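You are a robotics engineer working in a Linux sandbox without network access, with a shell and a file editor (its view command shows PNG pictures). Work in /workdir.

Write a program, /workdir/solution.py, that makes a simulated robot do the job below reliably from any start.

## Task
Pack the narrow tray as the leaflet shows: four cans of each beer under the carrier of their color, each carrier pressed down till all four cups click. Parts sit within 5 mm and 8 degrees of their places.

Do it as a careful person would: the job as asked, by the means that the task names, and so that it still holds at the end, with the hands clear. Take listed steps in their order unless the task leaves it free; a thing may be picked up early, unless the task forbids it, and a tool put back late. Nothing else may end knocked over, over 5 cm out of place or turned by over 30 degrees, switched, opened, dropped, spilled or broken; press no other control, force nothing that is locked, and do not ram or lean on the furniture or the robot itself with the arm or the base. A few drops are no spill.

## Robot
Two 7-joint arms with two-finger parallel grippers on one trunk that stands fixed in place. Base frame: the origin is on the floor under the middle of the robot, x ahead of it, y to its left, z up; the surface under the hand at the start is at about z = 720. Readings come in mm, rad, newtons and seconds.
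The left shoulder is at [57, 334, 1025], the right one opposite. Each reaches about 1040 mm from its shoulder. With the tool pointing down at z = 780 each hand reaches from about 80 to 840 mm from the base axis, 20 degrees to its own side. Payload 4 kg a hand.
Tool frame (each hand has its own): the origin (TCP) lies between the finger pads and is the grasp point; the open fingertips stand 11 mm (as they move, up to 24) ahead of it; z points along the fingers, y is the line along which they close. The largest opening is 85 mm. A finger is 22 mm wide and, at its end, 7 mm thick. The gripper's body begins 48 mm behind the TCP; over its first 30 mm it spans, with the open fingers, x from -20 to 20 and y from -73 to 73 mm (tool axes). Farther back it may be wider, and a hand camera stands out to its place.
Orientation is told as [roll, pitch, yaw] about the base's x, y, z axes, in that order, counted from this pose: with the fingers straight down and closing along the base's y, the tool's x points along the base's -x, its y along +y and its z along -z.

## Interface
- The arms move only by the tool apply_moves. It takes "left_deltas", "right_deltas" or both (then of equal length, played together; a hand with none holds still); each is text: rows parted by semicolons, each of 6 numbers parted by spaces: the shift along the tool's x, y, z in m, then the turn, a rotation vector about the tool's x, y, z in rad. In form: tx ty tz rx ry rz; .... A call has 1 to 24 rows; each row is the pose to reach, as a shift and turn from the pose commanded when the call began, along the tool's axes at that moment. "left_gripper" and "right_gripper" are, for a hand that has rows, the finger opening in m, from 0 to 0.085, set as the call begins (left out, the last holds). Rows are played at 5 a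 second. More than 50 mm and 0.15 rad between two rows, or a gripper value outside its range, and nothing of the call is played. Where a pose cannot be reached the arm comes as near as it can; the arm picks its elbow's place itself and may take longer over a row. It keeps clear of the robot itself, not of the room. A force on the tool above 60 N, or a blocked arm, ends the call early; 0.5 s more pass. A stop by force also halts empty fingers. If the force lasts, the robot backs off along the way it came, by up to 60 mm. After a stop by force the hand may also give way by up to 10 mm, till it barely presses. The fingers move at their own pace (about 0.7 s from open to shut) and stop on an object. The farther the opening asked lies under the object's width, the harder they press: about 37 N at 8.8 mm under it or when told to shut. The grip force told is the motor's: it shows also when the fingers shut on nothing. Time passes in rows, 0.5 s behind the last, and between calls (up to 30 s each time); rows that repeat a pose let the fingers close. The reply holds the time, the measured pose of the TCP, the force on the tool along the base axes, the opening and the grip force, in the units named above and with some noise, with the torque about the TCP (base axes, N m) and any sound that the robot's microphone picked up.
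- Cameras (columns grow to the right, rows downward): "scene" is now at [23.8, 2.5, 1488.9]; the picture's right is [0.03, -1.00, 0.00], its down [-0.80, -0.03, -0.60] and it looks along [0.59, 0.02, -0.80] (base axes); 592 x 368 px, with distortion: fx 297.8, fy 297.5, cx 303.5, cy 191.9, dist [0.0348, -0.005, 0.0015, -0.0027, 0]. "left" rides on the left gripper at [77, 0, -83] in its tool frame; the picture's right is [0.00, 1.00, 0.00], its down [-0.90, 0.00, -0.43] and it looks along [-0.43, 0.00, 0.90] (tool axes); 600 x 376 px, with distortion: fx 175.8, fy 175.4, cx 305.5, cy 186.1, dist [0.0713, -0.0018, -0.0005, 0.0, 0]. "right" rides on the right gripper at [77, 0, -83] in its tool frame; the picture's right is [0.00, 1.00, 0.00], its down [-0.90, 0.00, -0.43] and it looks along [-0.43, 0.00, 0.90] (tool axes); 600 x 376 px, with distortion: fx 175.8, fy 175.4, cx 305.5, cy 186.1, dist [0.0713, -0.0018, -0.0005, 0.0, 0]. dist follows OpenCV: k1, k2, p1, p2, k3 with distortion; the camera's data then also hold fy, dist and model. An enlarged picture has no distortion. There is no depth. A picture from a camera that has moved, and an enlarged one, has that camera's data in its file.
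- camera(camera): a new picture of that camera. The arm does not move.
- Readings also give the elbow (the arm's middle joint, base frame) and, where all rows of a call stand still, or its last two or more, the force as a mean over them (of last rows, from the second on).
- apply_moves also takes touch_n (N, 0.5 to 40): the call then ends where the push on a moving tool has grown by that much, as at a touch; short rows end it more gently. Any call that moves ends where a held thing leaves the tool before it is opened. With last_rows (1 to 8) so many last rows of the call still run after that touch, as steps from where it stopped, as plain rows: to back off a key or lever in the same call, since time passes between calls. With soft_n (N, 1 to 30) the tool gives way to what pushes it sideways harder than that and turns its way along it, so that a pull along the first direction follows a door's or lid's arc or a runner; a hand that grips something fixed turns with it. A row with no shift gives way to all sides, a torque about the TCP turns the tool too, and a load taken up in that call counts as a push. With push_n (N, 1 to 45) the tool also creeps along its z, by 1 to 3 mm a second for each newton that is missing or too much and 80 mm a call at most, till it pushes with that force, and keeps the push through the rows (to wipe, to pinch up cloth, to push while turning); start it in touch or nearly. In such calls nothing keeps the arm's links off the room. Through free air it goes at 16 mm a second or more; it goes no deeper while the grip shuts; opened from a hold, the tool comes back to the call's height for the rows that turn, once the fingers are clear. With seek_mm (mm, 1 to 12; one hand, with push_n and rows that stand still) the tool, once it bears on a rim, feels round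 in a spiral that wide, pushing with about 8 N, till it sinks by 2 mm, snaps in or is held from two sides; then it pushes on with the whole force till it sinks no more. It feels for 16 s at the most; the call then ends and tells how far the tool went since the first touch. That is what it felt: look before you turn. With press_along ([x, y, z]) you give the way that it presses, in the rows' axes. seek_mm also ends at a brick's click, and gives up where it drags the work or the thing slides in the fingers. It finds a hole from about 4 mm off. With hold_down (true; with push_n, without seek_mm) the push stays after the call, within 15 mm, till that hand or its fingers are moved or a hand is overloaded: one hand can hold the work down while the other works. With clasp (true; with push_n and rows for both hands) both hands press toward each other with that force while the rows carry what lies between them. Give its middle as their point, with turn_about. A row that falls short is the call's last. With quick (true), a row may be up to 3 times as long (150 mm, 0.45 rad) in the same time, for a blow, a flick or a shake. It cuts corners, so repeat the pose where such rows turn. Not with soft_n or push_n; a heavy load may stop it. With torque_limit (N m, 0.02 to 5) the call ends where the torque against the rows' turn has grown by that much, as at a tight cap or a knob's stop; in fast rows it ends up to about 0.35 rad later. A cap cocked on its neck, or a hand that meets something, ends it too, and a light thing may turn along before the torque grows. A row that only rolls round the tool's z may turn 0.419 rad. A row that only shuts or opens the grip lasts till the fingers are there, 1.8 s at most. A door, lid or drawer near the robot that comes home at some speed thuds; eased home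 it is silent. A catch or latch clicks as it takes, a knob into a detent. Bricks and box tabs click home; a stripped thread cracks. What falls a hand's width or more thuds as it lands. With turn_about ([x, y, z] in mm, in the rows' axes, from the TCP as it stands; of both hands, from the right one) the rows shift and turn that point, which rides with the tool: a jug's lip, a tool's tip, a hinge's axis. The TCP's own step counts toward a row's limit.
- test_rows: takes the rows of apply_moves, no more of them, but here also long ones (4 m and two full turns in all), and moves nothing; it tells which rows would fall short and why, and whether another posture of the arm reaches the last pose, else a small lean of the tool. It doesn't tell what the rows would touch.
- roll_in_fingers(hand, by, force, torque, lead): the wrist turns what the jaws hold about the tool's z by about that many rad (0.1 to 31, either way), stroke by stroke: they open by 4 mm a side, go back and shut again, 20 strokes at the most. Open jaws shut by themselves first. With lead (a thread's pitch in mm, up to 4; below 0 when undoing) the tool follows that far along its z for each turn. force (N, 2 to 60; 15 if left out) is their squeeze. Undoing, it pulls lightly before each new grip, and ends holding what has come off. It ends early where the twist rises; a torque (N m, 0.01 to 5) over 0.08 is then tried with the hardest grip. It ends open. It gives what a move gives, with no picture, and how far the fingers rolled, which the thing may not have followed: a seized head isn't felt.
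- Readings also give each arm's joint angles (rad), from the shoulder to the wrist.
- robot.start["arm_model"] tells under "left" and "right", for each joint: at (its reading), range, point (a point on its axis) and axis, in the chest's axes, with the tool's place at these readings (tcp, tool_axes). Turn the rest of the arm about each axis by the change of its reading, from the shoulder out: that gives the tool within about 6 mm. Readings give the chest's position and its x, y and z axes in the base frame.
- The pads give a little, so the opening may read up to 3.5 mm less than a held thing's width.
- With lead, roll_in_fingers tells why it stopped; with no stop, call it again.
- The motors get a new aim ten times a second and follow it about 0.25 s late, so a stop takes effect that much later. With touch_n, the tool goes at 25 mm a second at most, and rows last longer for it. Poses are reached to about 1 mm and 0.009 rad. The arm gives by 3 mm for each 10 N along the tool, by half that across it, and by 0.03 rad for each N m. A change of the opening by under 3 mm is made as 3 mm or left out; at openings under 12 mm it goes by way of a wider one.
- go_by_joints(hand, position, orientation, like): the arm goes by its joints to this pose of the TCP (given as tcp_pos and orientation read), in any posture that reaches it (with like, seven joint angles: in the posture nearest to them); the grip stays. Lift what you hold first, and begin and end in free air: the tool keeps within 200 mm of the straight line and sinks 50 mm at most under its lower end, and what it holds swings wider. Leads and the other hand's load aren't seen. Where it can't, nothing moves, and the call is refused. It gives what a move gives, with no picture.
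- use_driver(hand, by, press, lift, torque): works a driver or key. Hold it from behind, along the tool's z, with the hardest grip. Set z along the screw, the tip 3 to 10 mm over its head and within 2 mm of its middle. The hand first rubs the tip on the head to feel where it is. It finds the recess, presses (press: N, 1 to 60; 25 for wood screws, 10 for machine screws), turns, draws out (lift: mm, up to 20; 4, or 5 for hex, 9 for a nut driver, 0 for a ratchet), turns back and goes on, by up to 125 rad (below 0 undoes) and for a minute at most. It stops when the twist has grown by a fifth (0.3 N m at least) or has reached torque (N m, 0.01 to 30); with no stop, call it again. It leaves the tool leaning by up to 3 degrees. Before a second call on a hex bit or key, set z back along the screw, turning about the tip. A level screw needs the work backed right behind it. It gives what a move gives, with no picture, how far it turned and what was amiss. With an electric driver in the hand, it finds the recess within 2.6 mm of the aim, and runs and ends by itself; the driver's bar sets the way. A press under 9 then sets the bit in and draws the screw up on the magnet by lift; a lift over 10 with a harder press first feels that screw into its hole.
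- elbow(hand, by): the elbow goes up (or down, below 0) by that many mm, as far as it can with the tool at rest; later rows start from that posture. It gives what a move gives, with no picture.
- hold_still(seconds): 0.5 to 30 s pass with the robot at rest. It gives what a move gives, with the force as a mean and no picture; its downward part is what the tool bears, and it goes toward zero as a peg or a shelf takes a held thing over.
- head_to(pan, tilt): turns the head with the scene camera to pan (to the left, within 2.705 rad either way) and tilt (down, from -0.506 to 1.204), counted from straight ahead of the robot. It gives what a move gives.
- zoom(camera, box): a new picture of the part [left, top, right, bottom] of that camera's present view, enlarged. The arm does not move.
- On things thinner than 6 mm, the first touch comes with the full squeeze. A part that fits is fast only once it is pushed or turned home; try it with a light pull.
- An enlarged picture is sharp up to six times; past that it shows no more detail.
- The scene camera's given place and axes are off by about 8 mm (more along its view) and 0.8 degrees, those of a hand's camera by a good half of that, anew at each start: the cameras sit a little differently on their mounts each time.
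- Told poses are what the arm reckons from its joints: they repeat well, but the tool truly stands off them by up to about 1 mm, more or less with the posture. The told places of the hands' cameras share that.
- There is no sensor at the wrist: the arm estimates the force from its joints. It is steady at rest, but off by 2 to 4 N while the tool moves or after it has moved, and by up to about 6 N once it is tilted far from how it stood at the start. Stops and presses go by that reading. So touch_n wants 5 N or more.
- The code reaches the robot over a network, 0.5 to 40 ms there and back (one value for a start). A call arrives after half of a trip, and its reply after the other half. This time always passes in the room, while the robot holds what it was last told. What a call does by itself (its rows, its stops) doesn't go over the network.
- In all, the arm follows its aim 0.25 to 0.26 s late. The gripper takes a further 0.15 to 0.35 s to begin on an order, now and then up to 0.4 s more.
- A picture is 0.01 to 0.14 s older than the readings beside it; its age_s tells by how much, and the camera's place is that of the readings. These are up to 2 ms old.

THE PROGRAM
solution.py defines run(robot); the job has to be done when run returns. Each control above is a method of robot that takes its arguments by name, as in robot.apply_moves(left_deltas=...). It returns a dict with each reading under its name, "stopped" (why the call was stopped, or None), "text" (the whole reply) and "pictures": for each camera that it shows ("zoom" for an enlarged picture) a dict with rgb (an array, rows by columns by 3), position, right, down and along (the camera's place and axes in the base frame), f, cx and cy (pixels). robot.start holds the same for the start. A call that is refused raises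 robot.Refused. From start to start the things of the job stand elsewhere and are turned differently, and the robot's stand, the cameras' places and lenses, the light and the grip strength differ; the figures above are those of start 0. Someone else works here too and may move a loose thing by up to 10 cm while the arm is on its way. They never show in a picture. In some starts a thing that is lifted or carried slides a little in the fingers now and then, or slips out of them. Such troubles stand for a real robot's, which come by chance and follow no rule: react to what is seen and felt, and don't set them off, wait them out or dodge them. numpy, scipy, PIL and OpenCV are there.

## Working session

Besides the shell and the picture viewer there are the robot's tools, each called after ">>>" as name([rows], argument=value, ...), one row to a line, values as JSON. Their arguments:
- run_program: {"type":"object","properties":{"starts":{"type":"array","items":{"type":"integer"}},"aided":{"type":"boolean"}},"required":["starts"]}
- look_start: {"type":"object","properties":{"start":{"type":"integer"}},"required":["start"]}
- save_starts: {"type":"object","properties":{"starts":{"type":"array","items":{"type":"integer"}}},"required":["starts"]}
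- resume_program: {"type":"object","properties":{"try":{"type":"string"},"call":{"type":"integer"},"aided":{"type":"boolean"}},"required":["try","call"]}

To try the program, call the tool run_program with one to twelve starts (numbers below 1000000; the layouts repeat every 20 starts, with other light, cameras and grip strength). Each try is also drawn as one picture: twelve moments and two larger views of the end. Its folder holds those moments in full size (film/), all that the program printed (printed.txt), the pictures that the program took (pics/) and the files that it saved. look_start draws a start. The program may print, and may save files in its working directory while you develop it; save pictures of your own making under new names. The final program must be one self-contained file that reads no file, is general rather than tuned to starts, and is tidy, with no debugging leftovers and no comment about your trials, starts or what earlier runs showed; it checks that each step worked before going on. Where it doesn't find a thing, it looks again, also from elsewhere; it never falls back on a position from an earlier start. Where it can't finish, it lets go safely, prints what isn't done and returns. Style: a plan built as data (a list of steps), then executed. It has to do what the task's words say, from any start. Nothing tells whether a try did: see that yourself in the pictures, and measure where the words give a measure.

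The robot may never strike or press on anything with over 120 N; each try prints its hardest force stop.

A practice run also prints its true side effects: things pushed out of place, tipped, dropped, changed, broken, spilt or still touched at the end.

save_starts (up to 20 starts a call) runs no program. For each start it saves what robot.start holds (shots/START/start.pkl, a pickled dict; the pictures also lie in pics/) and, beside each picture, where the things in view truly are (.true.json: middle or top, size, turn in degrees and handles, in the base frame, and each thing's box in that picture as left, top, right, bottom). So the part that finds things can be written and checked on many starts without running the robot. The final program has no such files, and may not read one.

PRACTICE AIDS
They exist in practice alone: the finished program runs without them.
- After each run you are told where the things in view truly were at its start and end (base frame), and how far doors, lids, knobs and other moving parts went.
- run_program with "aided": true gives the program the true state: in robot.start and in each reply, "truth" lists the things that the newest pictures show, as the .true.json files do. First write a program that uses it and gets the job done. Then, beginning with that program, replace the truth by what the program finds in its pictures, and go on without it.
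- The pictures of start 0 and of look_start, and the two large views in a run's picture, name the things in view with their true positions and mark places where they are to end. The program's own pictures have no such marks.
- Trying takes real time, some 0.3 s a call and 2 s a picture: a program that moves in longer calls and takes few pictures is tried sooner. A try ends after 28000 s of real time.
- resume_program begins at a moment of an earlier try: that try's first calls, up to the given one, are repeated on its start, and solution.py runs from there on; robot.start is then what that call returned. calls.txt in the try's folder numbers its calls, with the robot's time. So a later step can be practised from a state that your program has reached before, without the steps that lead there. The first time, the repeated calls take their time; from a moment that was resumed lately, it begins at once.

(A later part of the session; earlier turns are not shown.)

>>> run_program(starts=[60,61,62,63,64,65,66,67])

```text
start 60: the program ran to its end; ended at 764 s after 601 calls; force stops 0; side effects: none; picture: runs/031_start60/film.png
truly, at the start (base frame, mm): 
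truly, at the end (base frame, mm): narrow can tray middle [581.0, 8.0, 750.0], turned -87.0 degrees; orange can carrier middle [575.0, 142.0, 883.0], turned -86.0 degrees; blue can carrier middle [582.0, 7.0, 883.0], turned -86.0 degrees; white can carrier middle [589.0, -126.0, 883.0], turned -86.0 degrees; amber ale can middle [540.0, 173.0, 802.0], turned -11.0 degrees; amber ale can middle [606.0, 177.0, 802.0], turned -140.0 degrees; amber ale can middle [611.0, 111.0, 802.0], turned 41.0 degrees; amber ale can middle [544.0, 107.0, 802.0], turned 54.0 degrees; pale ale can middle [613.0, 43.0, 802.0], turned 71.0 degrees; pale ale can middle [547.0, 38.0, 802.0], turned -9.0 degrees; pale ale can middle [618.0, -24.0, 802.0], turned 112.0 degrees; pale ale can middle [551.0, -28.0, 802.0], turned -58.0 degrees; wheat beer can middle [554.0, -94.0, 802.0], turned -80.0 degrees; wheat beer can middle [620.0, -90.0, 802.0], turned 150.0 degrees; wheat beer can middle [624.0, -157.0, 802.0], turned -166.0 degrees; wheat beer can middle [558.0, -161.0, 802.0], turned 111.0 degrees
.58] 0.005 0.329 0.804
 held [ 0.73 -0.06 -1.05] -0.319 [-0.29  0.11] 0.679
 laid True [-1.34  0.43 -0.82] [ 1.11 -0.61]
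survey carriers w[406.2 175.5 750.1] yaw -0.2 lean 0.3 0.97 b[579.7   8.7 884.7] yaw 3.0 lean 0.0 0.91 o[575.8 142.1 881.8] yaw 3.6 lean 0.3 0.86
survey full [581.05   8.26 779.3 ] 2.952 8 o[0.4 0.1] o[ 0.3 -0.7] o[1.3 0.2] o[ 1.1 -0.5] b[0.6 0.3] b[-0.2  0.7] b[0.5 0.4] b[0.1 0.1] w[0.4 1.8] w[-0.5 -0.5] w[0.4 0.3] w[-1.2 -0.1]
press left blue [0. 8.] t 617.9
  REPLY t=661.8 heard: snap
  cup 28.0 [-0.27  0.37  1.26] [ 0.93 -0.13  0.56] 1
  REPLY t=669.5 heard: snap
  cup 28.0 [-0.36  0.03  1.46] [ 0.34 -0.67  0.46] 2
  REPLY t=677.7 heard: snap, snap
  cup 28.0 [ 0.38 -0.36  1.26] [ 1.28 -2.56  0.36] 4
  cup 28.0 [ 0.37 -0.32  0.16] [ 1.57 -0.42  0.16] 4
short [-1.3  0.9 -7.4] 7.565 [ 0.    0.01 -0.01] [-1.41  0.54 -1.52  1.51  0.52  1.59  2.85]
survey carriers w[406.  175.4 750.4] yaw -0.1 lean 0.2 0.97 b[581.7   7.2 883.3] yaw 3.9 lean 0.1 0.90 o[576.9 141.8 881.2] yaw 3.5 lean 0.3 0.81
survey full [581.67   7.46 779.3 ] 2.977 12 o[0.5 0.4] o[ 0.4 -0.3] o[1.1 0.6] o[ 1.  -0.1] b[0.1 0.3] b[-0.  -0.8] b[1.1 0.2] b[ 1.  -0.8] w[0.1 1.7] w[-0.7 -0.1] w[0.2 0.6] w[-1.5  0.2]
lay right white [405.99 175.4  750.43] [ 588.13 -125.77  884.2 ] [ 7.5  10.94 15.23] t 649.5
 sighted [-1.62  0.67 -0.86] 0.11 0.138 0.905
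 held [ 0.41 -0.36 -0.5 ] -0.006 [0.21 0.28] 0.751
 laid True [-0.89  0.77 -0.51] [ 1.11 -0.61]
survey carriers b[581.8   7.2 883. ] yaw 3.9 lean 0.2 0.86 w[ 587.7 -125.5  883.6] yaw 3.2 lean 0.2 0.88 o[576.3 141.7 881.7] yaw 3.6 lean 0.2 0.82
survey full [581.5    7.49 779.3 ] 2.98 8 o[0.5 0.5] o[ 0.4 -0.3] o[1.1 0.6] o[ 1.  -0.2] b[0.1 0.3] b[-0.1 -0.8] b[1.2 0.2] b[ 0.9 -0.8] w[0.1 1.7] w[-0.7 -0.1] w[0.2 0.6] w[-1.5  0.2]
press right white [0. 0.] t 721.7
  REPLY t=734.1 heard: snap
  cup 28.0 [0.61 0.17 1.36] [0.91 0.77 0.36] 1
  REPLY t=742.1 heard: snap
  cup 28.0 [0.2  0.03 1.26] [0.7  0.83 0.16] 2
  REPLY t=749.6 heard: snap, snap
  cup 28.0 [ 0.54 -0.08  1.16] [ 0.94 -0.88 -0.04] 4
  cup 28.0 [0.25 0.26 0.06] [ 0.95  0.26 -0.44] 4
survey carriers b[582.2   7.7 883. ] yaw 3.8 lean 0.1 0.87 w[ 589.1 -124.8  882.5] yaw 3.7 lean 0.1 0.87 o[576.4 142.1 881.8] yaw 3.6 lean 0.2 0.83
survey full [581.97   8.1  779.3 ] 3.093 12 o[0.5 0.2] o[ 0.4 -0.4] o[1.2 0.3] o[ 1.1 -0.3] b[ 0.1 -0. ] b[-0.1 -0.8] b[ 0.9 -0. ] b[ 0.7 -0.8] w[-0.7  1.3] w[-0.7  0.6] w[-0.1  1.3] w[-0.1  0.7]
The tray is packed and all twelve cups have clicked.

start 61: the program ran to its end; ended at 755 s after 568 calls; force stops 0; side effects: none; picture: runs/031_start61/film.png
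truly, at the start (base frame, mm): 
truly, at the end (base frame, mm): narrow can tray middle [495.0, 34.0, 750.0], turned 81.0 degrees; orange can carrier middle [516.0, 165.0, 883.0], turned -99.0 degrees; blue can carrier middle [496.0, 32.0, 883.0], turned -98.0 degrees; white can carrier middle [475.0, -98.0, 883.0], turned -98.0 degrees; amber ale can middle [488.0, 203.0, 802.0], turned -17.0 degrees; amber ale can middle [554.0, 193.0, 802.0], turned -101.0 degrees; amber ale can middle [478.0, 137.0, 802.0], turned 23.0 degrees; amber ale can middle [544.0, 127.0, 802.0], turned 27.0 degrees; pale ale can middle [533.0, 60.0, 802.0], turned 74.0 degrees; pale ale can middle [468.0, 70.0, 802.0], turned 0.0 degrees; pale ale can middle [524.0, -5.0, 802.0], turned -166.0 degrees; pale ale can middle [458.0, 4.0, 802.0], turned -50.0 degrees; wheat beer can middle [513.0, -70.0, 802.0], turned -75.0 degrees; wheat beer can middle [447.0, -61.0, 802.0], turned 95.0 degrees; wheat beer can middle [503.0, -136.0, 802.0], turned -27.0 degrees; wheat beer can middle [438.0, -126.0, 802.0], turned 153.0 degrees
1
 laid True [-0.49  0.21  1.04] [ 0.16 -0.63]
survey carriers w[303.6 174.8 752.8] yaw 0.1 lean 0.1 0.92 b[492.1  32.8 885.5] yaw -8.6 lean 0.2 0.83 o[514.2 164.9 883.3] yaw -8.7 lean 0.2 0.82
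survey full [493.94  32.69 779.12] -8.818 8 o[ 0.  -0.1] o[0.3 0.1] o[ 0.3 -0.1] o[0.6 0.1] b[-1.2 -0.1] b[ 0.9 -0.2] b[-0.9  0.5] b[1.5 0.8] w[0.  0.9] w[-0.3  0.5] w[ 0.5 -0.9] w[0.5 0.6]
press left blue [0. 0.] t 621.6
  REPLY t=633.7 heard: snap
  cup 28.0 [ 1.11 -0.06  1.64] [ 1.51 -0.36  0.84] 1
  REPLY t=641.1 heard: snap
  cup 28.0 [0.16 0.03 1.34] [ 0.46 -0.47  0.44] 2
  REPLY t=648.5 heard: snap, snap
  cup 28.0 [ 0.47 -0.73  1.54] [ 0.37 -1.23  0.04] 4
  cup 28.0 [ 0.33 -0.02  0.14] [ 0.43 -0.42  0.04] 4
survey carriers w[303.7 174.9 752.5] yaw 0.1 lean 0.1 0.92 b[493.   31.3 884.7] yaw -8.1 lean 0.3 0.82 o[514.1 164.2 883.8] yaw -8.7 lean 0.2 0.82
survey full [494.3   31.83 779.12] -8.802 12 o[-0.1  0.2] o[0.2 0.5] o[0.2 0.2] o[0.5 0.4] b[ 0.  -0.6] b[0.1 0.2] b[ 0.7 -0.9] b[ 0.7 -0.1] w[-0.2  0.8] w[-0.5  0.9] w[ 0.2 -0.5] w[0.3 1.1]
lay left white [303.74 174.94 752.5 ] [ 473.87 -100.02  884.02] [ 0.   -8.25 -0.04] t 661.3
 sighted [ 1.2   1.37 -0.98] -0.06 0.05 0.853
 held [ 0.32  0.89 -0.64] 0.049 [-0.66 -0.12] 0.747
 laid True [-0.45  0.33  0.76] [ 0.16 -0.63]
survey carriers w[472.  -99.5 885.5] yaw -8.2 lean 0.2 0.85 b[493.2  31.4 884.6] yaw -8.1 lean 0.3 0.79 o[514.7 164.6 883.2] yaw -8.6 lean 0.2 0.81
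survey full [494.41  31.96 779.12] -8.793 8 o[-0.   0.2] o[0.2 0.5] o[0.2 0.2] o[0.5 0.5] b[ 0.  -0.6] b[0.1 0.2] b[ 0.7 -0.9] b[ 0.7 -0.1] w[-0.2  0.8] w[-0.5  0.9] w[ 0.2 -0.5] w[0.3 1.1]
press right white [0. 0.] t 524.6
  REPLY t=702.8 heard: snap
  cup 28.0 [-0.03  0.7   1.04] [1.17 1.5  0.64] 1
  REPLY t=710.2 heard: snap
  cup 28.0 [-0.01  0.76  1.34] [0.19 1.26 0.14] 2
  cup 28.0 [0.13 0.08 1.14] [ 0.43 -0.22  1.04] 2
  cup 28.0 [ 0.81 -0.38  1.24] [ 1.31 -0.28  1.14] 2
  cup 40.0 [ 0.67 -0.1   0.14] [1.37 0.3  0.24] 2
  cup 40.0 [-0.21  0.86  0.24] [0.79 1.36 0.14] 2
  REPLY t=748.9 heard: snap, snap
  cup 40.0 [ 0.23 -0.72  1.04] [ 0.63 -0.62 -0.06] 4
survey carriers b[494.3  32.7 884.1] yaw -8.1 lean 0.3 0.79 w[474.5 -97.9 883.8] yaw -8.2 lean 0.3 0.83 o[515.  165.4 883.5] yaw -8.5 lean 0.1 0.80
survey full [495.28  33.26 779.12] -8.674 12 o[ 0.  -0.2] o[0.2 0.1] o[ 0.3 -0.3] o[ 0.5 -0. ] b[ 0.  -0.6] b[ 0.1 -0.1] b[ 0.4 -0.9] b[ 0.5 -0.3] w[-0.3  0.9] w[0.  1.5] w[0.2 0.8] w[0.5 1.3]
The tray is packed and all twelve cups have clicked.

start 62: the program ran to its end; ended at 712 s after 563 calls; force stops 0; side effects: none; picture: runs/031_start62/film.png
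truly, at the start (base frame, mm): 
truly, at the end (base frame, mm): narrow can tray middle [622.0, -21.0, 750.0], turned -92.0 degrees; orange can carrier middle [626.0, 113.0, 883.0], turned -91.0 degrees; blue can carrier middle [622.0, -20.0, 883.0], turned -92.0 degrees; white can carrier middle [618.0, -155.0, 883.0], turned -93.0 degrees; amber ale can middle [594.0, 147.0, 802.0], turned -6.0 degrees; amber ale can middle [660.0, 145.0, 802.0], turned -145.0 degrees; amber ale can middle [659.0, 79.0, 802.0], turned 55.0 degrees; amber ale can middle [592.0, 80.0, 802.0], turned -29.0 degrees; pale ale can middle [657.0, 11.0, 802.0], turned 36.0 degrees; pale ale can middle [591.0, 14.0, 802.0], turned -73.0 degrees; pale ale can middle [588.0, -52.0, 802.0], turned -152.0 degrees; pale ale can middle [654.0, -55.0, 802.0], turned 37.0 degrees; wheat beer can middle [586.0, -120.0, 802.0], turned -164.0 degrees; wheat beer can middle [653.0, -123.0, 802.0], turned 87.0 degrees; wheat beer can middle [650.0, -189.0, 802.0], turned -147.0 degrees; wheat beer can middle [583.0, -186.0, 802.0], turned 54.0 degrees
.09  747.72] [621.03 -21.74 884.52] [ 0.   -2.31  0.45] t 501.1
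 sighted [-2.77  0.57  3.3 ] -0.201 0.219 0.821
 held [ 0.48  0.67 -0.38] 0.001 [-0.29 -0.05] 0.715
 laid True [-0.77  0.12 -0.17] [0.69 0.53]
survey carriers w[456.3 125.6 749.2] yaw -0.0 lean 0.4 0.87 b[619.8 -21.6 884.4] yaw -2.1 lean 0.3 0.86 o[626.3 111.7 882. ] yaw -1.3 lean 0.2 0.83
survey full [620.56 -22.16 779.62] -1.911 8 o[-0.  -0.7] o[-0.2  0.1] o[ 0.6 -0.6] o[0.3 0.2] b[1.1 1.2] b[0.2 1. ] b[ 0.3 -0.1] b[ 0.3 -0.1] w[ 1.1 -0.4] w[1.6 0.5] w[-0.6  0.6] w[-0.8  0.2]
press right blue [22.5  8. ] t 601.7
  REPLY t=615.0 heard: snap
  cup 28.0 [0.31 0.13 0.84] [1.51 0.33 0.14] 1
  REPLY t=623.3 heard: snap
  cup 28.0 [ 0.46 -0.37  0.74] [ 0.76  0.73 -0.06] 2
  REPLY t=631.0 heard: snap, snap
  cup 28.0 [ 0.26 -0.22  1.04] [ 0.76 -0.22 -0.36] 4
  cup 28.0 [ 0.11  0.08 -0.46] [ 0.61 -0.12 -0.56] 4
survey carriers w[456.  125.5 749.6] yaw 0.0 lean 0.4 0.86 b[621.9 -20.7 882.9] yaw -2.3 lean 0.3 0.85 o[627.4 112.4 881.4] yaw -1.3 lean 0.2 0.83
survey full [621.14 -21.48 779.62] -1.93 12 o[-0.1 -0.8] o[-0.3 -0.1] o[ 0.4 -0.7] o[0.2 0.1] b[1. 1.] b[0.6 0.6] b[0.5 1. ] b[0.2 0.6] w[ 1.  -0.5] w[1.5 0.4] w[-0.6  0.5] w[-0.7  0. ]
lay right white [456.03 125.51 749.61] [ 616.91 -155.33  884.52] [30.   27.34 15.29] t 644.6
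 sighted [-1.05 -0.23  0.96] -0.013 0.081 0.87
 held [-0.17  0.8  -0.24] 0.275 [-0.16 -0.17] 0.766
 laid True [-0.74  0.18 -0.31] [0.69 0.53]
survey carriers b[621.1 -20.7 883.8] yaw -2.2 lean 0.4 0.84 w[ 616.1 -155.   884.5] yaw -2.5 lean 0.1 0.87 o[626.8 112.3 882. ] yaw -1.3 lean 0.2 0.82
survey full [621.1  -21.45 779.62] -1.935 8 o[-0.1 -0.7] o[-0.3 -0.1] o[ 0.4 -0.6] o[0.2 0. ] b[1. 1.] b[0.6 0.6] b[0.5 0.9] b[0.2 0.6] w[ 1.  -0.5] w[1.5 0.4] w[-0.6  0.5] w[-0.7  0. ]
press right white [0. 0.] t 671.4
  REPLY t=683.4 heard: snap
  cup 28.0 [0.53 0.08 0.94] [1.73 0.38 0.14] 1
  REPLY t=691.1 heard: snap
  cup 28.0 [0.26 0.19 0.84] [1.16 0.99 0.14] 2
  REPLY t=698.5 heard: snap, snap
  cup 28.0 [ 0.25 -0.48  0.74] [ 0.75  0.32 -0.46] 4
  cup 28.0 [-0.18 -0.19 -0.46] [ 0.22  0.01 -0.56] 4
survey carriers b[622.  -20.4 883.2] yaw -2.2 lean 0.3 0.87 w[ 618.8 -154.4  882.3] yaw -2.5 lean 0.1 0.87 o[627.7 112.7 881.4] yaw -1.3 lean 0.1 0.85
survey full [621.69 -20.9  779.62] -1.768 12 o[ 0. -1.] o[-0.1 -0.4] o[ 0.4 -0.8] o[ 0.2 -0.3] b[0.8 0.8] b[0.5 0.2] b[0.3 0.8] b[-0.1  0.2] w[0.8 1. ] w[0.9 0.2] w[-0.   1.1] w[0.  0.3]
The tray is packed and all twelve cups have clicked.

start 63: the program ran to its end; ended at 718 s after 554 calls; force stops 0; side effects: none; picture: runs/031_start63/film.png
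truly, at the start (base frame, mm): 
truly, at the end (base frame, mm): narrow can tray middle [524.0, 97.0, 750.0], turned 105.0 degrees; orange can carrier middle [490.0, 227.0, 883.0], turned -75.0 degrees; blue can carrier middle [524.0, 96.0, 883.0], turned -75.0 degrees; white can carrier middle [559.0, -32.0, 883.0], turned -74.0 degrees; amber ale can middle [449.0, 250.0, 802.0], turned -21.0 degrees; amber ale can middle [513.0, 267.0, 802.0], turned -112.0 degrees; amber ale can middle [531.0, 203.0, 802.0], turned 94.0 degrees; amber ale can middle [466.0, 186.0, 802.0], turned -40.0 degrees; pale ale can middle [548.0, 137.0, 802.0], turned -16.0 degrees; pale ale can middle [483.0, 120.0, 802.0], turned -59.0 degrees; pale ale can middle [501.0, 55.0, 802.0], turned 120.0 degrees; pale ale can middle [565.0, 73.0, 802.0], turned -18.0 degrees; wheat beer can middle [582.0, 9.0, 802.0], turned -157.0 degrees; wheat beer can middle [518.0, -9.0, 802.0], turned -129.0 degrees; wheat beer can middle [600.0, -56.0, 802.0], turned 146.0 degrees; wheat beer can middle [536.0, -73.0, 802.0], turned 74.0 degrees
2] t 566.7
 sighted [ 0.17 -0.97 -0.27] -0.205 0.146 0.827
 held [ 1.22 -0.21 -1.05] -0.022 [-0.12  0.09] 0.729
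 laid True [ 0.08 -0.44  0.17] [0.07 0.  ]
survey carriers w[304.7 275.  751.7] yaw -0.0 lean 0.0 0.89 b[520.3  97.2 885.7] yaw 14.4 lean 0.2 0.85 o[487.7 226.  884.1] yaw 15.1 lean 0.5 0.77
survey full [522.89  96.53 779.19] 14.693 8 o[-0.4  0.6] o[-0.1  0.3] o[0.3 0.6] o[0.5 0.1] b[0.7 1.4] b[-0.7  1.5] b[-0.4  0.3] b[0.2 0.7] w[0.1 1.8] w[-1.2 -1.3] w[ 0.6 -0.6] w[-0.4 -0.2]
press left blue [0. 0.] t 599.0
  REPLY t=610.8 heard: snap
  cup 28.0 [ 0.39 -0.4   1.67] [ 1.49 -0.4   0.87] 1
  REPLY t=618.0 heard: snap
  cup 28.0 [ 1.24 -0.06  1.77] [ 1.34 -0.56  0.27] 2
  REPLY t=625.5 heard: snap, snap
  cup 28.0 [ 0.59 -0.61  1.47] [ 1.29 -1.11  0.27] 4
  cup 28.0 [-0.35  0.15  0.27] [ 0.45 -0.15  0.17] 4
survey carriers w[304.8 275.1 751.6] yaw -0.0 lean 0.0 0.90 b[522.8  95.7 883.4] yaw 14.9 lean 0.4 0.83 o[488.7 226.  883.4] yaw 15.2 lean 0.5 0.79
survey full [523.44  95.75 779.19] 14.71 12 o[-0.4  1.2] o[-0.   0.7] o[0.2 1.1] o[0.6 0.6] b[-0.3  0.2] b[-0.3  0. ] b[0.3 0.1] b[ 0.3 -0.1] w[0.2 1.9] w[-1.3 -0.8] w[ 0.5 -0.1] w[-0.6  0.3]
lay right white [304.8  275.08 751.57] [557.1  -33.61 884.09] [ 7.5  22.97 15.03] t 506.8
 sighted [-0.46  0.54 -0.56] -0.056 0.117 0.899
 held [ 1.64  1.24 -0.57] -5.116 [ 0.03 -0.5 ] 0.77
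 held [ 0.09  0.12 -0.47] -0.071 [ 0.25 -0.16] 0.704
 laid True [0.26 0.85 0.35] [ 0.9  -0.11]
survey carriers b[522.6  95.8 883.6] yaw 15.0 lean 0.2 0.83 w[556.7 -33.5 883.5] yaw 15.2 lean 0.1 0.88 o[488.  225.7 884.2] yaw 15.2 lean 0.7 0.82
survey full [523.33  95.82 779.19] 14.718 8 o[-0.5  1.1] o[0.  0.7] o[0.1 1. ] o[0.6 0.5] b[-0.2  0.3] b[-0.2  0. ] b[0.2 0.2] b[ 0.2 -0.1] w[0.2 1.9] w[-1.3 -0.8] w[ 0.5 -0.1] w[-0.6  0.3]
press right white [0. 0.] t 674.6
  REPLY t=686.9 heard: snap
  cup 28.0 [0.12 0.32 1.67] [0.62 0.42 0.77] 1
  REPLY t=694.8 heard: snap
  cup 28.0 [0.2  0.45 1.57] [0.3  1.45 0.57] 2
  REPLY t=702.3 heard: snap, snap
  cup 28.0 [-0.23 -0.06  1.57] [0.37 0.14 0.27] 4
  cup 28.0 [ 0.29 -0.2   0.17] [0.59 0.   0.17] 4
survey carriers b[522.3  96.1 884.2] yaw 15.0 lean 0.3 0.83 w[558.7 -32.  882.1] yaw 15.5 lean 0.1 0.87 o[488.2 226.1 884.2] yaw 15.1 lean 0.5 0.77
survey full [523.88  96.61 779.19] 14.957 12 o[-0.2  0.6] o[0.1 0.6] o[0.3 0.6] o[0.6 0.4] b[-0.5 -0. ] b[-0.6 -0.1] b[-0.1 -0.2] b[-0.2 -0.3] w[-0.4  1.2] w[-0.4  0.6] w[0.3 1.2] w[0.3 0.6]
The tray is packed and all twelve cups have clicked.

start 64: the program ran to its end; ended at 123 s after 163 calls; force stops 0; side effects: none; picture: runs/031_start64/film.png
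truly, at the start (base frame, mm): 
truly, at the end (base frame, mm): 
rying to have all twelve cans standing: a can isn't seen standing
survey tray [580.74 -90.32 779.83] -0.064 0.972
  packed o[0.1 0.4]
survey cans 11 b[399. 200.] b[631. 326.] w[678. 183.] w[445. 357.] o[ 426. -383.] b[ 648. -367.] b[ 399. -521.] o[ 527. -494.] w[ 541. -372.] w[ 633. -484.]
Setback while trying to have all twelve cans standing: a can isn't seen standing
survey tray [580.75 -90.35 779.83] -0.064 0.972
  packed o[0.1 0.4]
survey cans 11 b[399. 200.] b[631. 326.] w[678. 183.] w[445. 357.] o[ 425. -383.] b[ 648. -367.] b[ 399. -521.] o[ 527. -494.] w[ 541. -372.] w[ 633. -484.]
Setback while trying to have all twelve cans standing: a can isn't seen standing
survey tray [580.76 -90.45 779.83] -0.065 0.972
  packed o[0.1 0.3]
survey cans 11 b[399. 200.] b[631. 326.] w[678. 183.] w[445. 357.] o[ 425. -383.] b[ 648. -367.] o[ 527. -494.] b[ 399. -521.] w[ 541. -372.] w[ 633. -484.]
Setback while trying to have all twelve cans standing: a can isn't seen standing
survey tray [580.75 -90.32 779.83] -0.066 0.972
  packed o[0.1 0.4]
survey cans 11 b[399. 200.] b[631. 326.] w[678. 183.] w[445. 357.] o[ 425. -383.] b[ 648. -367.] o[ 527. -494.] b[ 399. -521.] w[ 541. -372.] w[ 633. -484.]
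Setback while trying to have all twelve cans standing: a can isn't seen standing
survey tray [580.75 -90.36 779.83] -0.063 0.972
  packed o[0.1 0.4]
survey cans 11 b[399. 200.] b[631. 326.] w[678. 183.] w[445. 357.] o[ 425. -383.] b[ 648. -367.] o[ 527. -494.] b[ 399. -521.] w[ 541. -372.] w[ 633. -484.]
Setback while trying to have all twelve cans standing: a can isn't seen standing
survey tray [580.75 -90.36 779.83] -0.065 0.972
  packed o[0.1 0.4]
survey cans 11 b[399. 200.] b[631. 326.] w[678. 183.] w[445. 357.] o[ 426. -383.] b[ 648. -367.] o[ 527. -494.] b[ 399. -521.] w[ 541. -372.] w[ 633. -484.]
Not done: have all twelve cans standing
Not done: stand two orange cans in column 1 of the tray
Not done: stand two orange cans in column 2 of the tray
Not done: stand two blue cans in column 3 of the tray
Not done: stand two blue cans in column 4 of the tray
Not done: stand two white cans in column 5 of the tray
Not done: stand two white cans in column 6 of the tray
Not done: lay the orange carrier on its cans
Not done: press the orange carrier till its four cups click
Not done: lay the blue carrier on its cans
Not done: press the blue carrier till its four cups click
Not done: lay the white carrier on its cans
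Not done: press the white carrier till its four cups click

start 65: the program ran to its end; ended at 730 s after 559 calls; force stops 0; side effects: none; picture: runs/031_start65/film.png
truly, at the start (base frame, mm): 
truly, at the end (base frame, mm): narrow can tray middle [542.0, -23.0, 750.0], turned -87.0 degrees; orange can carrier middle [536.0, 110.0, 883.0], turned -87.0 degrees; blue can carrier middle [542.0, -23.0, 883.0], turned -87.0 degrees; white can carrier middle [549.0, -156.0, 883.0], turned -86.0 degrees; amber ale can middle [567.0, 145.0, 802.0], turned -15.0 degrees; amber ale can middle [501.0, 141.0, 802.0], turned -166.0 degrees; amber ale can middle [504.0, 75.0, 802.0], turned 51.0 degrees; amber ale can middle [571.0, 78.0, 802.0], turned -40.0 degrees; pale ale can middle [574.0, 12.0, 802.0], turned -41.0 degrees; pale ale can middle [507.0, 9.0, 802.0], turned -55.0 degrees; pale ale can middle [577.0, -54.0, 802.0], turned 116.0 degrees; pale ale can middle [510.0, -58.0, 802.0], turned -29.0 degrees; wheat beer can middle [580.0, -121.0, 802.0], turned -171.0 degrees; wheat beer can middle [514.0, -125.0, 802.0], turned 140.0 degrees; wheat beer can middle [584.0, -187.0, 802.0], turned -146.0 degrees; wheat beer can middle [518.0, -192.0, 802.0], turned 96.0 degrees
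3 0.92 b[537.7 -23.  886. ] yaw 3.2 lean 0.2 0.84 o[533.6 109.3 883.4] yaw 2.9 lean 0.1 0.85
survey full [540.33 -24.02 779.49] 2.805 8 o[ 0.2 -0.4] o[-0.  -0.5] o[ 0.3 -0.5] o[ 0.1 -0.5] b[0.9 1.5] b[-1.2  0.8] b[0.  1.1] b[-0.4  0.2] w[0.5 0.6] w[-1.3 -0.4] w[0.7 1.1] w[0.9 0.7]
press right blue [0. 0.] t 589.1
  REPLY t=601.5 heard: snap
  cup 28.0 [ 0.46 -0.14  1.36] [0.96 0.46 0.46] 1
  REPLY t=609.4 heard: snap
  cup 28.0 [0.76 0.13 1.36] [ 0.36 -0.17  0.36] 2
  cup 28.0 [ 0.1  -0.07  1.36] [ 0.5  -0.27  1.26] 2
  REPLY t=624.7 heard: snap
  cup 28.0 [0.1  0.16 1.36] [ 1.5  -0.74  0.56] 3
  cup 40.0 [0.06 0.46 0.26] [0.86 1.06 0.06] 3
  cup 40.0 [0.06 0.43 0.56] [0.56 0.93 0.36] 3
  REPLY t=650.6 heard: snap
  cup 40.0 [ 0.1  -0.27  0.96] [ 0.7  -0.37  0.06] 4
survey carriers w[353.7 125.9 752.2] yaw 0.2 lean 0.3 0.91 b[540.  -21.8 884.4] yaw 2.9 lean 0.1 0.83 o[534.7 110.5 883.2] yaw 2.9 lean 0.1 0.84
survey full [541.27 -22.88 779.49] 2.766 12 o[ 0.1 -0.3] o[-0.1 -0.5] o[ 0.2 -0.4] o[ 0.  -0.5] b[0.  1.1] b[-0.1  1. ] b[0.1 1. ] b[-0.1  0.9] w[0.5 0.4] w[-1.4 -0.6] w[0.7 0.9] w[0.9 0.5]
lay right white [353.66 125.93 752.2 ] [ 547.89 -156.41  884.39] [0.   3.36 7.95] t 656.2
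short [-1.47 -1.11 -3.73] 4.163 [-0.   -0.01 -0.01] [ 0.61  0.87 -0.85  1.5   0.85  1.11  1.46]
 sighted [ 1.27 -0.2  -1.52] -0.1 0.428 0.884
 held [-0.49 -0.03 -1.08] 0.426 [-0.23 -0.44] 0.725
 laid True [-0.51 -0.82 -0.02] [1.28 0.96]
survey carriers b[540.2 -21.9 884.3] yaw 2.8 lean 0.1 0.85 w[ 547.3 -156.   884.1] yaw 3.5 lean 0.2 0.85 o[534.9 110.5 883.1] yaw 2.7 lean 0.2 0.84
survey full [541.33 -22.91 779.49] 2.732 8 o[ 0.  -0.4] o[-0.1 -0.4] o[ 0.1 -0.4] o[-0.1 -0.4] b[0.1 1.1] b[-0.1  1. ] b[0.1 0.9] b[-0.1  0.9] w[0.5 0.4] w[-1.4 -0.6] w[0.7 0.9] w[0.9 0.5]
press right white [0. 0.] t 689.2
  REPLY t=701.2 heard: snap
  cup 28.0 [0.67 0.53 1.16] [0.97 0.93 0.66] 1
  REPLY t=708.5 heard: snap
  cup 28.0 [-0.06 -0.2   1.36] [0.24 0.3  0.36] 2
  REPLY t=715.5 heard: snap, snap
  cup 28.0 [ 0.18 -0.43  1.06] [ 0.78 -0.63 -0.14] 4
  cup 28.0 [ 0.01  0.3  -0.24] [ 0.41  0.6  -0.24] 4
survey carriers b[540.1 -21.6 884.8] yaw 2.8 lean 0.0 0.86 w[ 549.3 -155.1  882.5] yaw 3.7 lean 0.2 0.85 o[535.6 110.8 882.6] yaw 2.8 lean 0.2 0.83
survey full [541.86 -22.3  779.49] 2.884 12 o[ 0.2 -0.9] o[ 0.  -0.8] o[ 0.1 -0.8] o[-0.  -0.8] b[-0.1  0.7] b[-0.3  0.7] b[-0.1  0.5] b[-0.4  0.5] w[-0.2  1.5] w[-0.2  0.6] w[0.9 1.6] w[0.8 0.7]
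The tray is packed and all twelve cups have clicked.

start 66: the program ran to its end; ended at 811 s after 616 calls; force stops 0; side effects: none; picture: runs/031_start66/film.png
truly, at the start (base frame, mm): 
truly, at the end (base frame, mm): narrow can tray middle [545.0, -29.0, 750.0], turned -91.0 degrees; orange can carrier middle [548.0, 105.0, 883.0], turned -90.0 degrees; blue can carrier middle [545.0, -28.0, 883.0], turned -91.0 degrees; white can carrier middle [543.0, -163.0, 883.0], turned -91.0 degrees; amber ale can middle [515.0, 139.0, 802.0], turned -17.0 degrees; amber ale can middle [582.0, 138.0, 802.0], turned -105.0 degrees; amber ale can middle [582.0, 72.0, 802.0], turned 43.0 degrees; amber ale can middle [515.0, 72.0, 802.0], turned 42.0 degrees; pale ale can middle [579.0, 5.0, 802.0], turned 33.0 degrees; pale ale can middle [512.0, 6.0, 802.0], turned 43.0 degrees; pale ale can middle [511.0, -60.0, 802.0], turned 116.0 degrees; pale ale can middle [577.0, -62.0, 802.0], turned -50.0 degrees; wheat beer can middle [577.0, -130.0, 802.0], turned 164.0 degrees; wheat beer can middle [511.0, -129.0, 802.0], turned -138.0 degrees; wheat beer can middle [509.0, -195.0, 802.0], turned -135.0 degrees; wheat beer can middle [576.0, -197.0, 802.0], turned 81.0 degrees
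85 -30.28 778.84] -0.997 8 o[ 0.9 -0.5] o[0.8 0.1] o[ 1.6 -0.3] o[1.5 0.3] b[-0.9 -0.2] b[-0.3  0.8] b[-0.4  0.4] b[-0.3  0.4] w[-0.4  1.5] w[-0.5 -0.9] w[-0.   0.3] w[ 0.3 -0.7]
press right blue [0. 0.] t 646.9
  REPLY t=660.0 heard: snap
  cup 28.0 [ 0.02 -0.47  1.42] [1.32 0.33 0.92] 1
  REPLY t=667.7 heard: snap
  cup 28.0 [0.31 0.53 1.62] [0.71 0.43 0.52] 2
  cup 28.0 [0.11 0.23 1.82] [0.51 0.43 1.72] 2
  REPLY t=682.6 heard: snap
  cup 28.0 [ 0.71 -0.48  1.52] [ 1.41 -0.58  0.72] 3
  cup 40.0 [ 0.32 -0.37  0.52] [1.92 0.13 0.42] 3
  cup 40.0 [0.41 0.13 0.82] [0.51 0.63 0.72] 3
  REPLY t=709.0 heard: snap
  cup 40.0 [0.01 0.23 1.22] [0.11 0.33 0.32] 4
survey carriers w[355.8 125.7 749.3] yaw 0.1 lean 0.2 0.91 b[543.6 -27.9 882.2] yaw -1.3 lean 0.1 0.84 o[548.7 105.1 880.7] yaw -0.5 lean 0.1 0.85
survey full [543.8  -28.83 778.84] -1.032 12 o[ 0.8 -0.7] o[ 0.7 -0.1] o[ 1.5 -0.5] o[1.4 0.1] b[-0.3  1. ] b[-0.2  0.8] b[-0.5  1.1] b[-0.5  0.8] w[-0.4  1.1] w[-0.4 -1.3] w[ 0. -0.] w[ 0.3 -1. ]
lay right white [355.77 125.66 749.28] [ 541.26 -163.1   883.74] [ 0.   -0.57  7.96] t 713.8
 sighted [-1.82  0.21  0.23] -0.082 0.151 0.88
 held [ 0.27  0.41 -0.45] 0.103 [-0.19  0.42] 0.72
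 laid True [-1.08  0.25 -0.47] [ 0.98 -0.05]
survey carriers b[544.2 -28.  881.6] yaw -1.3 lean 0.1 0.86 w[ 541.8 -163.5  882.1] yaw -0.9 lean 0.2 0.88 o[548.6 105.  880.9] yaw -0.5 lean 0.1 0.85
survey full [543.89 -28.85 778.84] -1.024 8 o[ 0.8 -0.7] o[ 0.7 -0.1] o[ 1.5 -0.5] o[1.3 0.1] b[-0.2  1. ] b[-0.2  0.7] b[-0.5  1.1] b[-0.5  0.8] w[-0.4  1.1] w[-0.4 -1.3] w[ 0. -0.] w[ 0.3 -1. ]
press right white [0. 0.] t 746.9
  REPLY t=758.7 heard: snap
  cup 28.0 [0.14 0.81 1.52] [0.84 1.41 0.92] 1
  REPLY t=766.0 heard: snap
  cup 28.0 [-0.16  0.23  1.82] [-0.16  0.23  0.72] 2
  cup 28.0 [ 0.02 -0.67  1.62] [ 0.82 -0.87  1.52] 2
  REPLY t=780.8 heard: snap
  cup 28.0 [-0.18 -0.29  1.52] [ 1.22 -0.89  0.92] 3
  cup 40.0 [0.54 0.21 0.52] [1.84 1.11 0.32] 3
  cup 40.0 [-0.26 -0.17  0.72] [-0.06  0.63  0.62] 3
  REPLY t=805.2 heard: snap
  cup 40.0 [-0.58 -0.27  1.12] [ 0.22 -0.27  0.12] 4
survey carriers b[544.8 -27.2 882. ] yaw -1.3 lean 0.1 0.85 w[ 543.9 -161.9  881.4] yaw -1.4 lean 0.1 0.83 o[549.2 105.8 881.1] yaw -0.4 lean 0.1 0.82
survey full [545.02 -27.81 778.84] -0.892 12 o[ 0.7 -0.9] o[ 0.6 -0.4] o[ 1.4 -0.8] o[ 1.3 -0.2] b[-0.4  0.8] b[-0.3  0.4] b[-0.7  0.9] b[-0.7  0.5] w[0.4 0.5] w[ 0.4 -0.1] w[-0.1  0.6] w[-0.1 -0.1]
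The tray is packed and all twelve cups have clicked.

start 67: the program ran to its end; ended at 787 s after 600 calls; force stops 0; side effects: none; picture: runs/031_start67/film.png
truly, at the start (base frame, mm): 
truly, at the end (base frame, mm): narrow can tray middle [476.0, 50.0, 750.0], turned -86.0 degrees; orange can carrier middle [468.0, 183.0, 883.0], turned -87.0 degrees; blue can carrier middle [477.0, 50.0, 883.0], turned -86.0 degrees; white can carrier middle [485.0, -82.0, 883.0], turned -85.0 degrees; amber ale can middle [433.0, 214.0, 802.0], turned -4.0 degrees; amber ale can middle [500.0, 218.0, 802.0], turned -172.0 degrees; amber ale can middle [504.0, 152.0, 802.0], turned 31.0 degrees; amber ale can middle [437.0, 148.0, 802.0], turned -37.0 degrees; pale ale can middle [508.0, 85.0, 802.0], turned 72.0 degrees; pale ale can middle [442.0, 80.0, 802.0], turned -68.0 degrees; pale ale can middle [513.0, 19.0, 802.0], turned -163.0 degrees; pale ale can middle [447.0, 14.0, 802.0], turned 120.0 degrees; wheat beer can middle [450.0, -52.0, 802.0], turned 177.0 degrees; wheat beer can middle [516.0, -47.0, 802.0], turned 118.0 degrees; wheat beer can middle [521.0, -113.0, 802.0], turned -142.0 degrees; wheat beer can middle [455.0, -118.0, 802.0], turned 111.0 degrees
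104.6   748.48] [475.74  50.27 884.05] [0.   3.5  0.66] t 649.7
 sighted [-1.57 -0.3   2.27] -0.029 0.214 0.862
 held [ 0.14 -0.75 -0.38] -0.155 [-0.23  0.04] 0.795
 laid True [-1.29 -0.48  0.21] [0.44 0.28]
survey carriers w[304.  224.7 752.3] yaw 0.2 lean 0.3 0.88 b[473.6  50.1 885.4] yaw 3.8 lean 0.3 0.84 o[467.  183.  883.2] yaw 3.4 lean 0.1 0.84
survey full [475.49  49.95 779.15] 3.584 8 o[ 0.4 -0.7] o[ 0.3 -0.5] o[ 0.2 -0.8] o[ 0.1 -0.5] b[0.8 0.4] b[-0.3 -0.1] b[0.8 0.2] b[-0.1  0.8] w[0.2 0.5] w[-0.3  0.6] w[2.  1.6] w[-0.9  0.3]
press left blue [0. 0.] t 677.6
  REPLY t=688.8 heard: snap
  cup 28.0 [0.59 0.19 1.4 ] [ 1.79 -0.11  0.6 ] 1
  REPLY t=696.2 heard: snap
  cup 28.0 [ 0.66 -0.71  1.3 ] [ 1.06 -0.61  0.4 ] 2
  REPLY t=703.7 heard: snap, snap
  cup 28.0 [ 0.76 -0.34  1.3 ] [ 1.16 -0.94  0.1 ] 4
  cup 28.0 [-0.21  0.06  0.1 ] [ 0.29 -0.64  0.2 ] 4
survey carriers w[304.  224.7 752.3] yaw 0.2 lean 0.3 0.88 b[475.5  48.8 884.1] yaw 3.8 lean 0.3 0.85 o[467.6 182.7 883.1] yaw 3.4 lean 0.0 0.85
survey full [476.05  49.26 779.15] 3.561 12 o[ 0.3 -0.3] o[ 0.2 -0.1] o[ 0.1 -0.3] o[ 0.1 -0.2] b[ 0.5 -0.2] b[ 0.5 -0.5] b[ 0.6 -0.3] b[ 0.6 -0.6] w[0.  0.9] w[-0.4  0.8] w[1.8 2. ] w[-1.1  0.6]
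lay right white [303.98 224.65 752.31] [484.39 -83.39 884.05] [0.   3.92 7.78] t 585.2
 sighted [ 1.31  0.51 -2.09] -0.009 0.066 0.861
 held [ 0.37 -0.22 -0.78] -0.147 [-0.27  0.07] 0.659
 laid True [ 0.52 -0.32 -0.02] [0.32 0.1 ]
survey carriers b[476.   48.8 883.3] yaw 3.8 lean 0.3 0.84 w[483.6 -83.  884.2] yaw 4.5 lean 0.1 0.83 o[467.1 182.5 883.4] yaw 3.4 lean 0.1 0.85
survey full [475.85  49.23 779.15] 3.57 8 o[ 0.3 -0.3] o[ 0.2 -0.1] o[ 0.1 -0.4] o[ 0.  -0.1] b[ 0.5 -0.2] b[ 0.6 -0.5] b[ 0.6 -0.3] b[ 0.7 -0.6] w[0.  0.9] w[-0.4  0.8] w[1.8 2. ] w[-1.1  0.6]
press right white [0. 0.] t 746.6
  REPLY t=758.6 heard: snap
  cup 28.0 [ 0.68 -0.    1.  ] [1.58 0.8  0.6 ] 1
  REPLY t=765.9 heard: snap
  cup 28.0 [ 0.5 -0.3  1.3] [0.9 0.6 0.2] 2
  REPLY t=773.2 heard: snap, snap
  cup 28.0 [ 0.5  -0.27  1.4 ] [ 1.5  -0.97 -0.1 ] 4
  cup 28.0 [ 0.27 -0.27  0.  ] [ 0.77 -0.17 -0.1 ] 4
survey carriers b[475.8  49.9 884.2] yaw 4.5 lean 0.3 0.85 w[486.5 -82.1 881.5] yaw 4.7 lean 0.3 0.79 o[467.5 182.9 883.2] yaw 3.4 lean 0.1 0.86
survey full [476.59  50.24 779.15] 3.874 12 o[ 0.6 -1.1] o[ 0.5 -0.6] o[ 0.2 -1.1] o[ 0.1 -0.6] b[0.  0.2] b[ 0.1 -0.5] b[0.6 0.1] b[ 0.7 -0.7] w[-0.4  1.9] w[-0.5  1. ] w[0.7 2. ] w[0.6 1.1]
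The tray is packed and all twelve cups have clicked.
```

```bash
cd /workdir/runs/031_start64 && head -c 6000 printed.txt; ls pics | tail -30
```

```text
cal pose [471.03 262.21 998.51] 0.072 0.45 [-0.85  0.22 -1.29  2.06  0.66  0.7   2.24]
cal pose [ 528.26  236.55 1065.24] 0.672 0 [-0.35  0.57 -0.99  1.26  0.47  1.54  1.89]
cal pose [ 577.86  296.25 1010.97] 1.272 -0.4 [-0.55  0.8  -0.9   1.12  0.2   1.5   1.67]
cal pose [ 560.73  178.21 1003.27] 1.472 0.4 [ 0.24  0.71 -0.55  1.14  0.67  1.63  0.91]
cal pose [575.13 252.75 993.08] 1.872 0 [-0.2   0.62 -0.63  1.28  0.36  1.35  0.85]
cal pose [ 602.81  241.43 1047.2 ] 2.422 0 [-0.07  0.64 -0.48  1.02  0.28  1.54  0.38]
cal pose [ 439.17 -403.8   996.78] -0.43 0.45 [-1.43  0.35 -1.66  2.13  0.86  0.82  2.01]
cal pose [ 500.78 -399.28 1063.36] -1.03 0 [-0.83  0.58 -1.19  1.37  0.53  1.54  1.8 ]
cal pose [ 526.48 -471.54 1009.28] -1.63 -0.4 [-1.02  0.8  -1.07  1.25  0.28  1.47  1.58]
cal pose [ 551.53 -356.32 1001.52] -1.83 0.4 [-0.21  0.68 -0.72  1.27  0.73  1.62  0.79]
cal pose [ 539.27 -430.39  991.21] -2.23 0 [-0.66  0.59 -0.78  1.4   0.42  1.32  0.78]
cal pose [ 569.31 -429.27 1045.33] -2.78 0 [-0.52  0.59 -0.63  1.16  0.33  1.49  0.32]
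adjust 59 {'left': 18, 'right': 25, 'scene': 12} median 0.252 max 1.323 z 877.124 [[-0.49  5.73 -3.28  0.19 -0.07  0.31]
 [-0.34  0.87 -0.52 -0.15  0.3  -0.28]
 [-2.34  4.23 15.96  0.47  0.17 -0.04]]
adjust 59 {'left': 18, 'right': 25, 'scene': 12} median 0.24 max 1.343 z 877.133 [[-0.46  5.75 -3.3   0.19 -0.07  0.31]
 [-0.36  0.86 -0.51 -0.15  0.31 -0.29]
 [-2.33  4.02 15.9   0.45  0.17 -0.03]]
CAL (np.float64(720.6331754764064), [-2.3340646765514688, 4.015292340131054, 15.900930025957866, 0.00784376573087666, 0.002897085061418914, -0.0006065900109110232], [[-0.46071942624836215, 5.750474834254218, -3.303428395562317, 0.0032335861980747173, -0.0012690068748798572, 0.0053242736972037045], [-0.3570837115932752, 0.8620312771030717, -0.5110885706615258, -0.002573960350818314, 0.00534408535945092, -0.005051167912012865]])
survey tray [580.75 -90.39 779.83] -0.058 0.961
  packed 
survey cans 12 o[526. 202.] b[399. 200.] o[734. 318.] w[678. 183.] b[631. 327.] w[445. 357.] o[ 426. -383.] b[ 648. -367.] o[ 527. -494.] b[ 399. -521.] w[ 541. -372.] w[ 633. -484.]
survey carriers w[404.2  74.5 754.3] yaw -0.0 lean 0.1 0.94 b[ 404.5 -254.4  753.3] yaw -0.0 lean 0.2 0.87 o[406.  -90.3 750.9] yaw 0.3 lean 0.3 0.77
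plan left orange [526.21 201.77] [547.42  77.14] cost 3.8 yaws -8 -15 tilt 0 rise 73 [ 0.  0. 18.] t 27.3
lid_drop 1.0 0.015
 picked [0.87 0.25 0.  ] 0.015 65.1 41.1
lid_drop 0.947 -0.107
 over slot [-0.04  0.08] 0.946 slide -0.122
 set True [ 0.04 -0.03  1.42] [0. 0.] [ 0.5  1.  -1.2]
survey tray [580.78 -90.22 779.83] -0.078 0.972
  packed o[0.1 0.4]
survey cans 12 b[399. 200.] w[678. 183.] o[734. 318.] b[631. 326.] w[445. 357.] o[ 425. -383.] b[ 648. -367.] o[ 527. -494.] b[ 399. -521.] w[ 541. -372.] w[ 633. -484.]
plan left orange [734.32 318.36] [614.42  77.07] cost 3.2 yaws 7 -15 tilt 8 rise 73 [ 0.98  0.13 18.  ] t 87.4
lid_drop 0.972 -0.632
 picked [-0.01  0.01  0.  ] -0.632 65.9 40.7
  REPLY t=99.2 heard: thud | stopped in row 8 (left hand): the held thing left the tool; the commanded pose is now the measured one
Setback while trying to stand two orange cans in column 1 of the tray: the left hand was stopped: stopped in row 8 (left hand): the held thing left the tool; the commanded pose is now the measured one
survey tray [580.78 -90.42 779.83] -0.061 0.972
  packed o[0.1 0.3]
survey cans 11 b[399. 200.] b[631. 326.] w[678. 183.] w[445. 357.] o[ 425. -383.] b[ 648. -367.] o[ 527. -494.] b[ 399. -521.] w[ 541. -372.] w[ 633. -484.]
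Setback while trying to have all twelve cans standing: a can isn't seen standing
survey tray [580.74 -90.32 779.83] -0.064 0.972
  packed o[0.1 0.4]
survey cans 11 b[399. 200.] b[631. 326.] w[678. 183.] w[445. 357.] o[ 426. -383.] b[ 648. -367.] b[ 399. -521.] o[ 527. -494.] w[ 541. -372.] w[ 633. -484.]
Setback while trying to have all twelve cans standing: a can isn't seen standing
survey tray [580.75 -90.35 779.83] -0.064 0.972
  packed o[0.1 0.4]
survey cans 11 b[399. 200.] b[631. 326.] w[678. 183.] w[445. 357.] o[ 425. -383.] b[ 648. -367.] b[ 399. -521.] o[ 527. -494.] w[ 541. -372.] w[ 633. -484.]
Setback while trying to have all twelve cans standing: a can isn't seen standing
survey tray [580.76 -90.45 779.83] -0.065 0.972
  packed o[0.1 0.3]
survey cans 11 b[399. 200.] b[631. 326.] w[678. 183.] w[445. 357.] o[ 425. -383.] b[ 648. -367.] o[ 527. -494.] b[ 399. -521.] w[ 541. -372.] w[ 633. -484.]
Setback while trying to have all twelve cans standing: a can isn't seen standing
survey tray [580.75 -90.32 779.83] -0.066 0.972
  packed o[0.1 0.4]
survey cans 11 b[399. 200.] b[631. 326.] w[678. 183.] w[445. 357.] o[ 425. -383.] b[ 648. -367.] o[ 527. -494.] b[ 399. -521.] w[ 541. -372.] w[ 633. -484.]
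Setback while trying to have all twelve cans standing: a can isn't seen standing
survey tray [580.75 -90.36 779.83] -0.063 0.972
  packed o[0.1 0.4]
survey cans 11 b[399. 200.] b[631. 326.] w[678. 183.] w[445. 357.] o[ 425. -383.] b[ 648. -367.] o[ 527. -494.] b[ 399. -521.] w[ 541. -372.] w[ 633. -484.]
Setback while trying to have all twelve cans standing: a can isn't seen standing
survey tray [580.75 -90.36 779.83] -0.065 0.972
  packed o[0.1 0.4]
survey cans 11 b[399. 200.] b[631. 326.] w[678. 183.] w[445. 357.] o[ 426. -383.] b[ 648. -367.] o[ 527. -494.] b[ 399. -521.] w[ 541. -372.] w[ 633. -484.]
Not done: have all twelve cans standing
Not done: stand two orange cans in column 1 of the tray
Not done: stand two orange cans in column 2 of the tray
Not done: stand two blue cans in column 3 of the tray
Not done: stand two blue cans in column 4 of the tray
Not done: stand two white cans in column 5 of the tray
Not done: stand two white cans in column 6 of the tray
Not done: lay the orange carrier on its cans
Not done: press the orange carrier till its four cups click
Not done: lay the blue carrier on its cans
Not done: press the blue carrier till its four cups click
Not done: lay the white carrier on its cans
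Not done167_zoom.json
167_zoom.png
168_zoom.json
168_zoom.png
169_zoom.json
169_zoom.png
170_zoom.json
170_zoom.png
171_zoom.json
171_zoom.png
172_zoom.json
172_zoom.png
173_zoom.json
173_zoom.png
174_zoom.json
174_zoom.png
175_zoom.json
175_zoom.png
176_zoom.json
176_zoom.png
177_zoom.json
177_zoom.png
178_zoom.json
178_zoom.png
179_zoom.json
179_zoom.png
180_zoom.json
180_zoom.png
181_scene.json
181_scene.png
```

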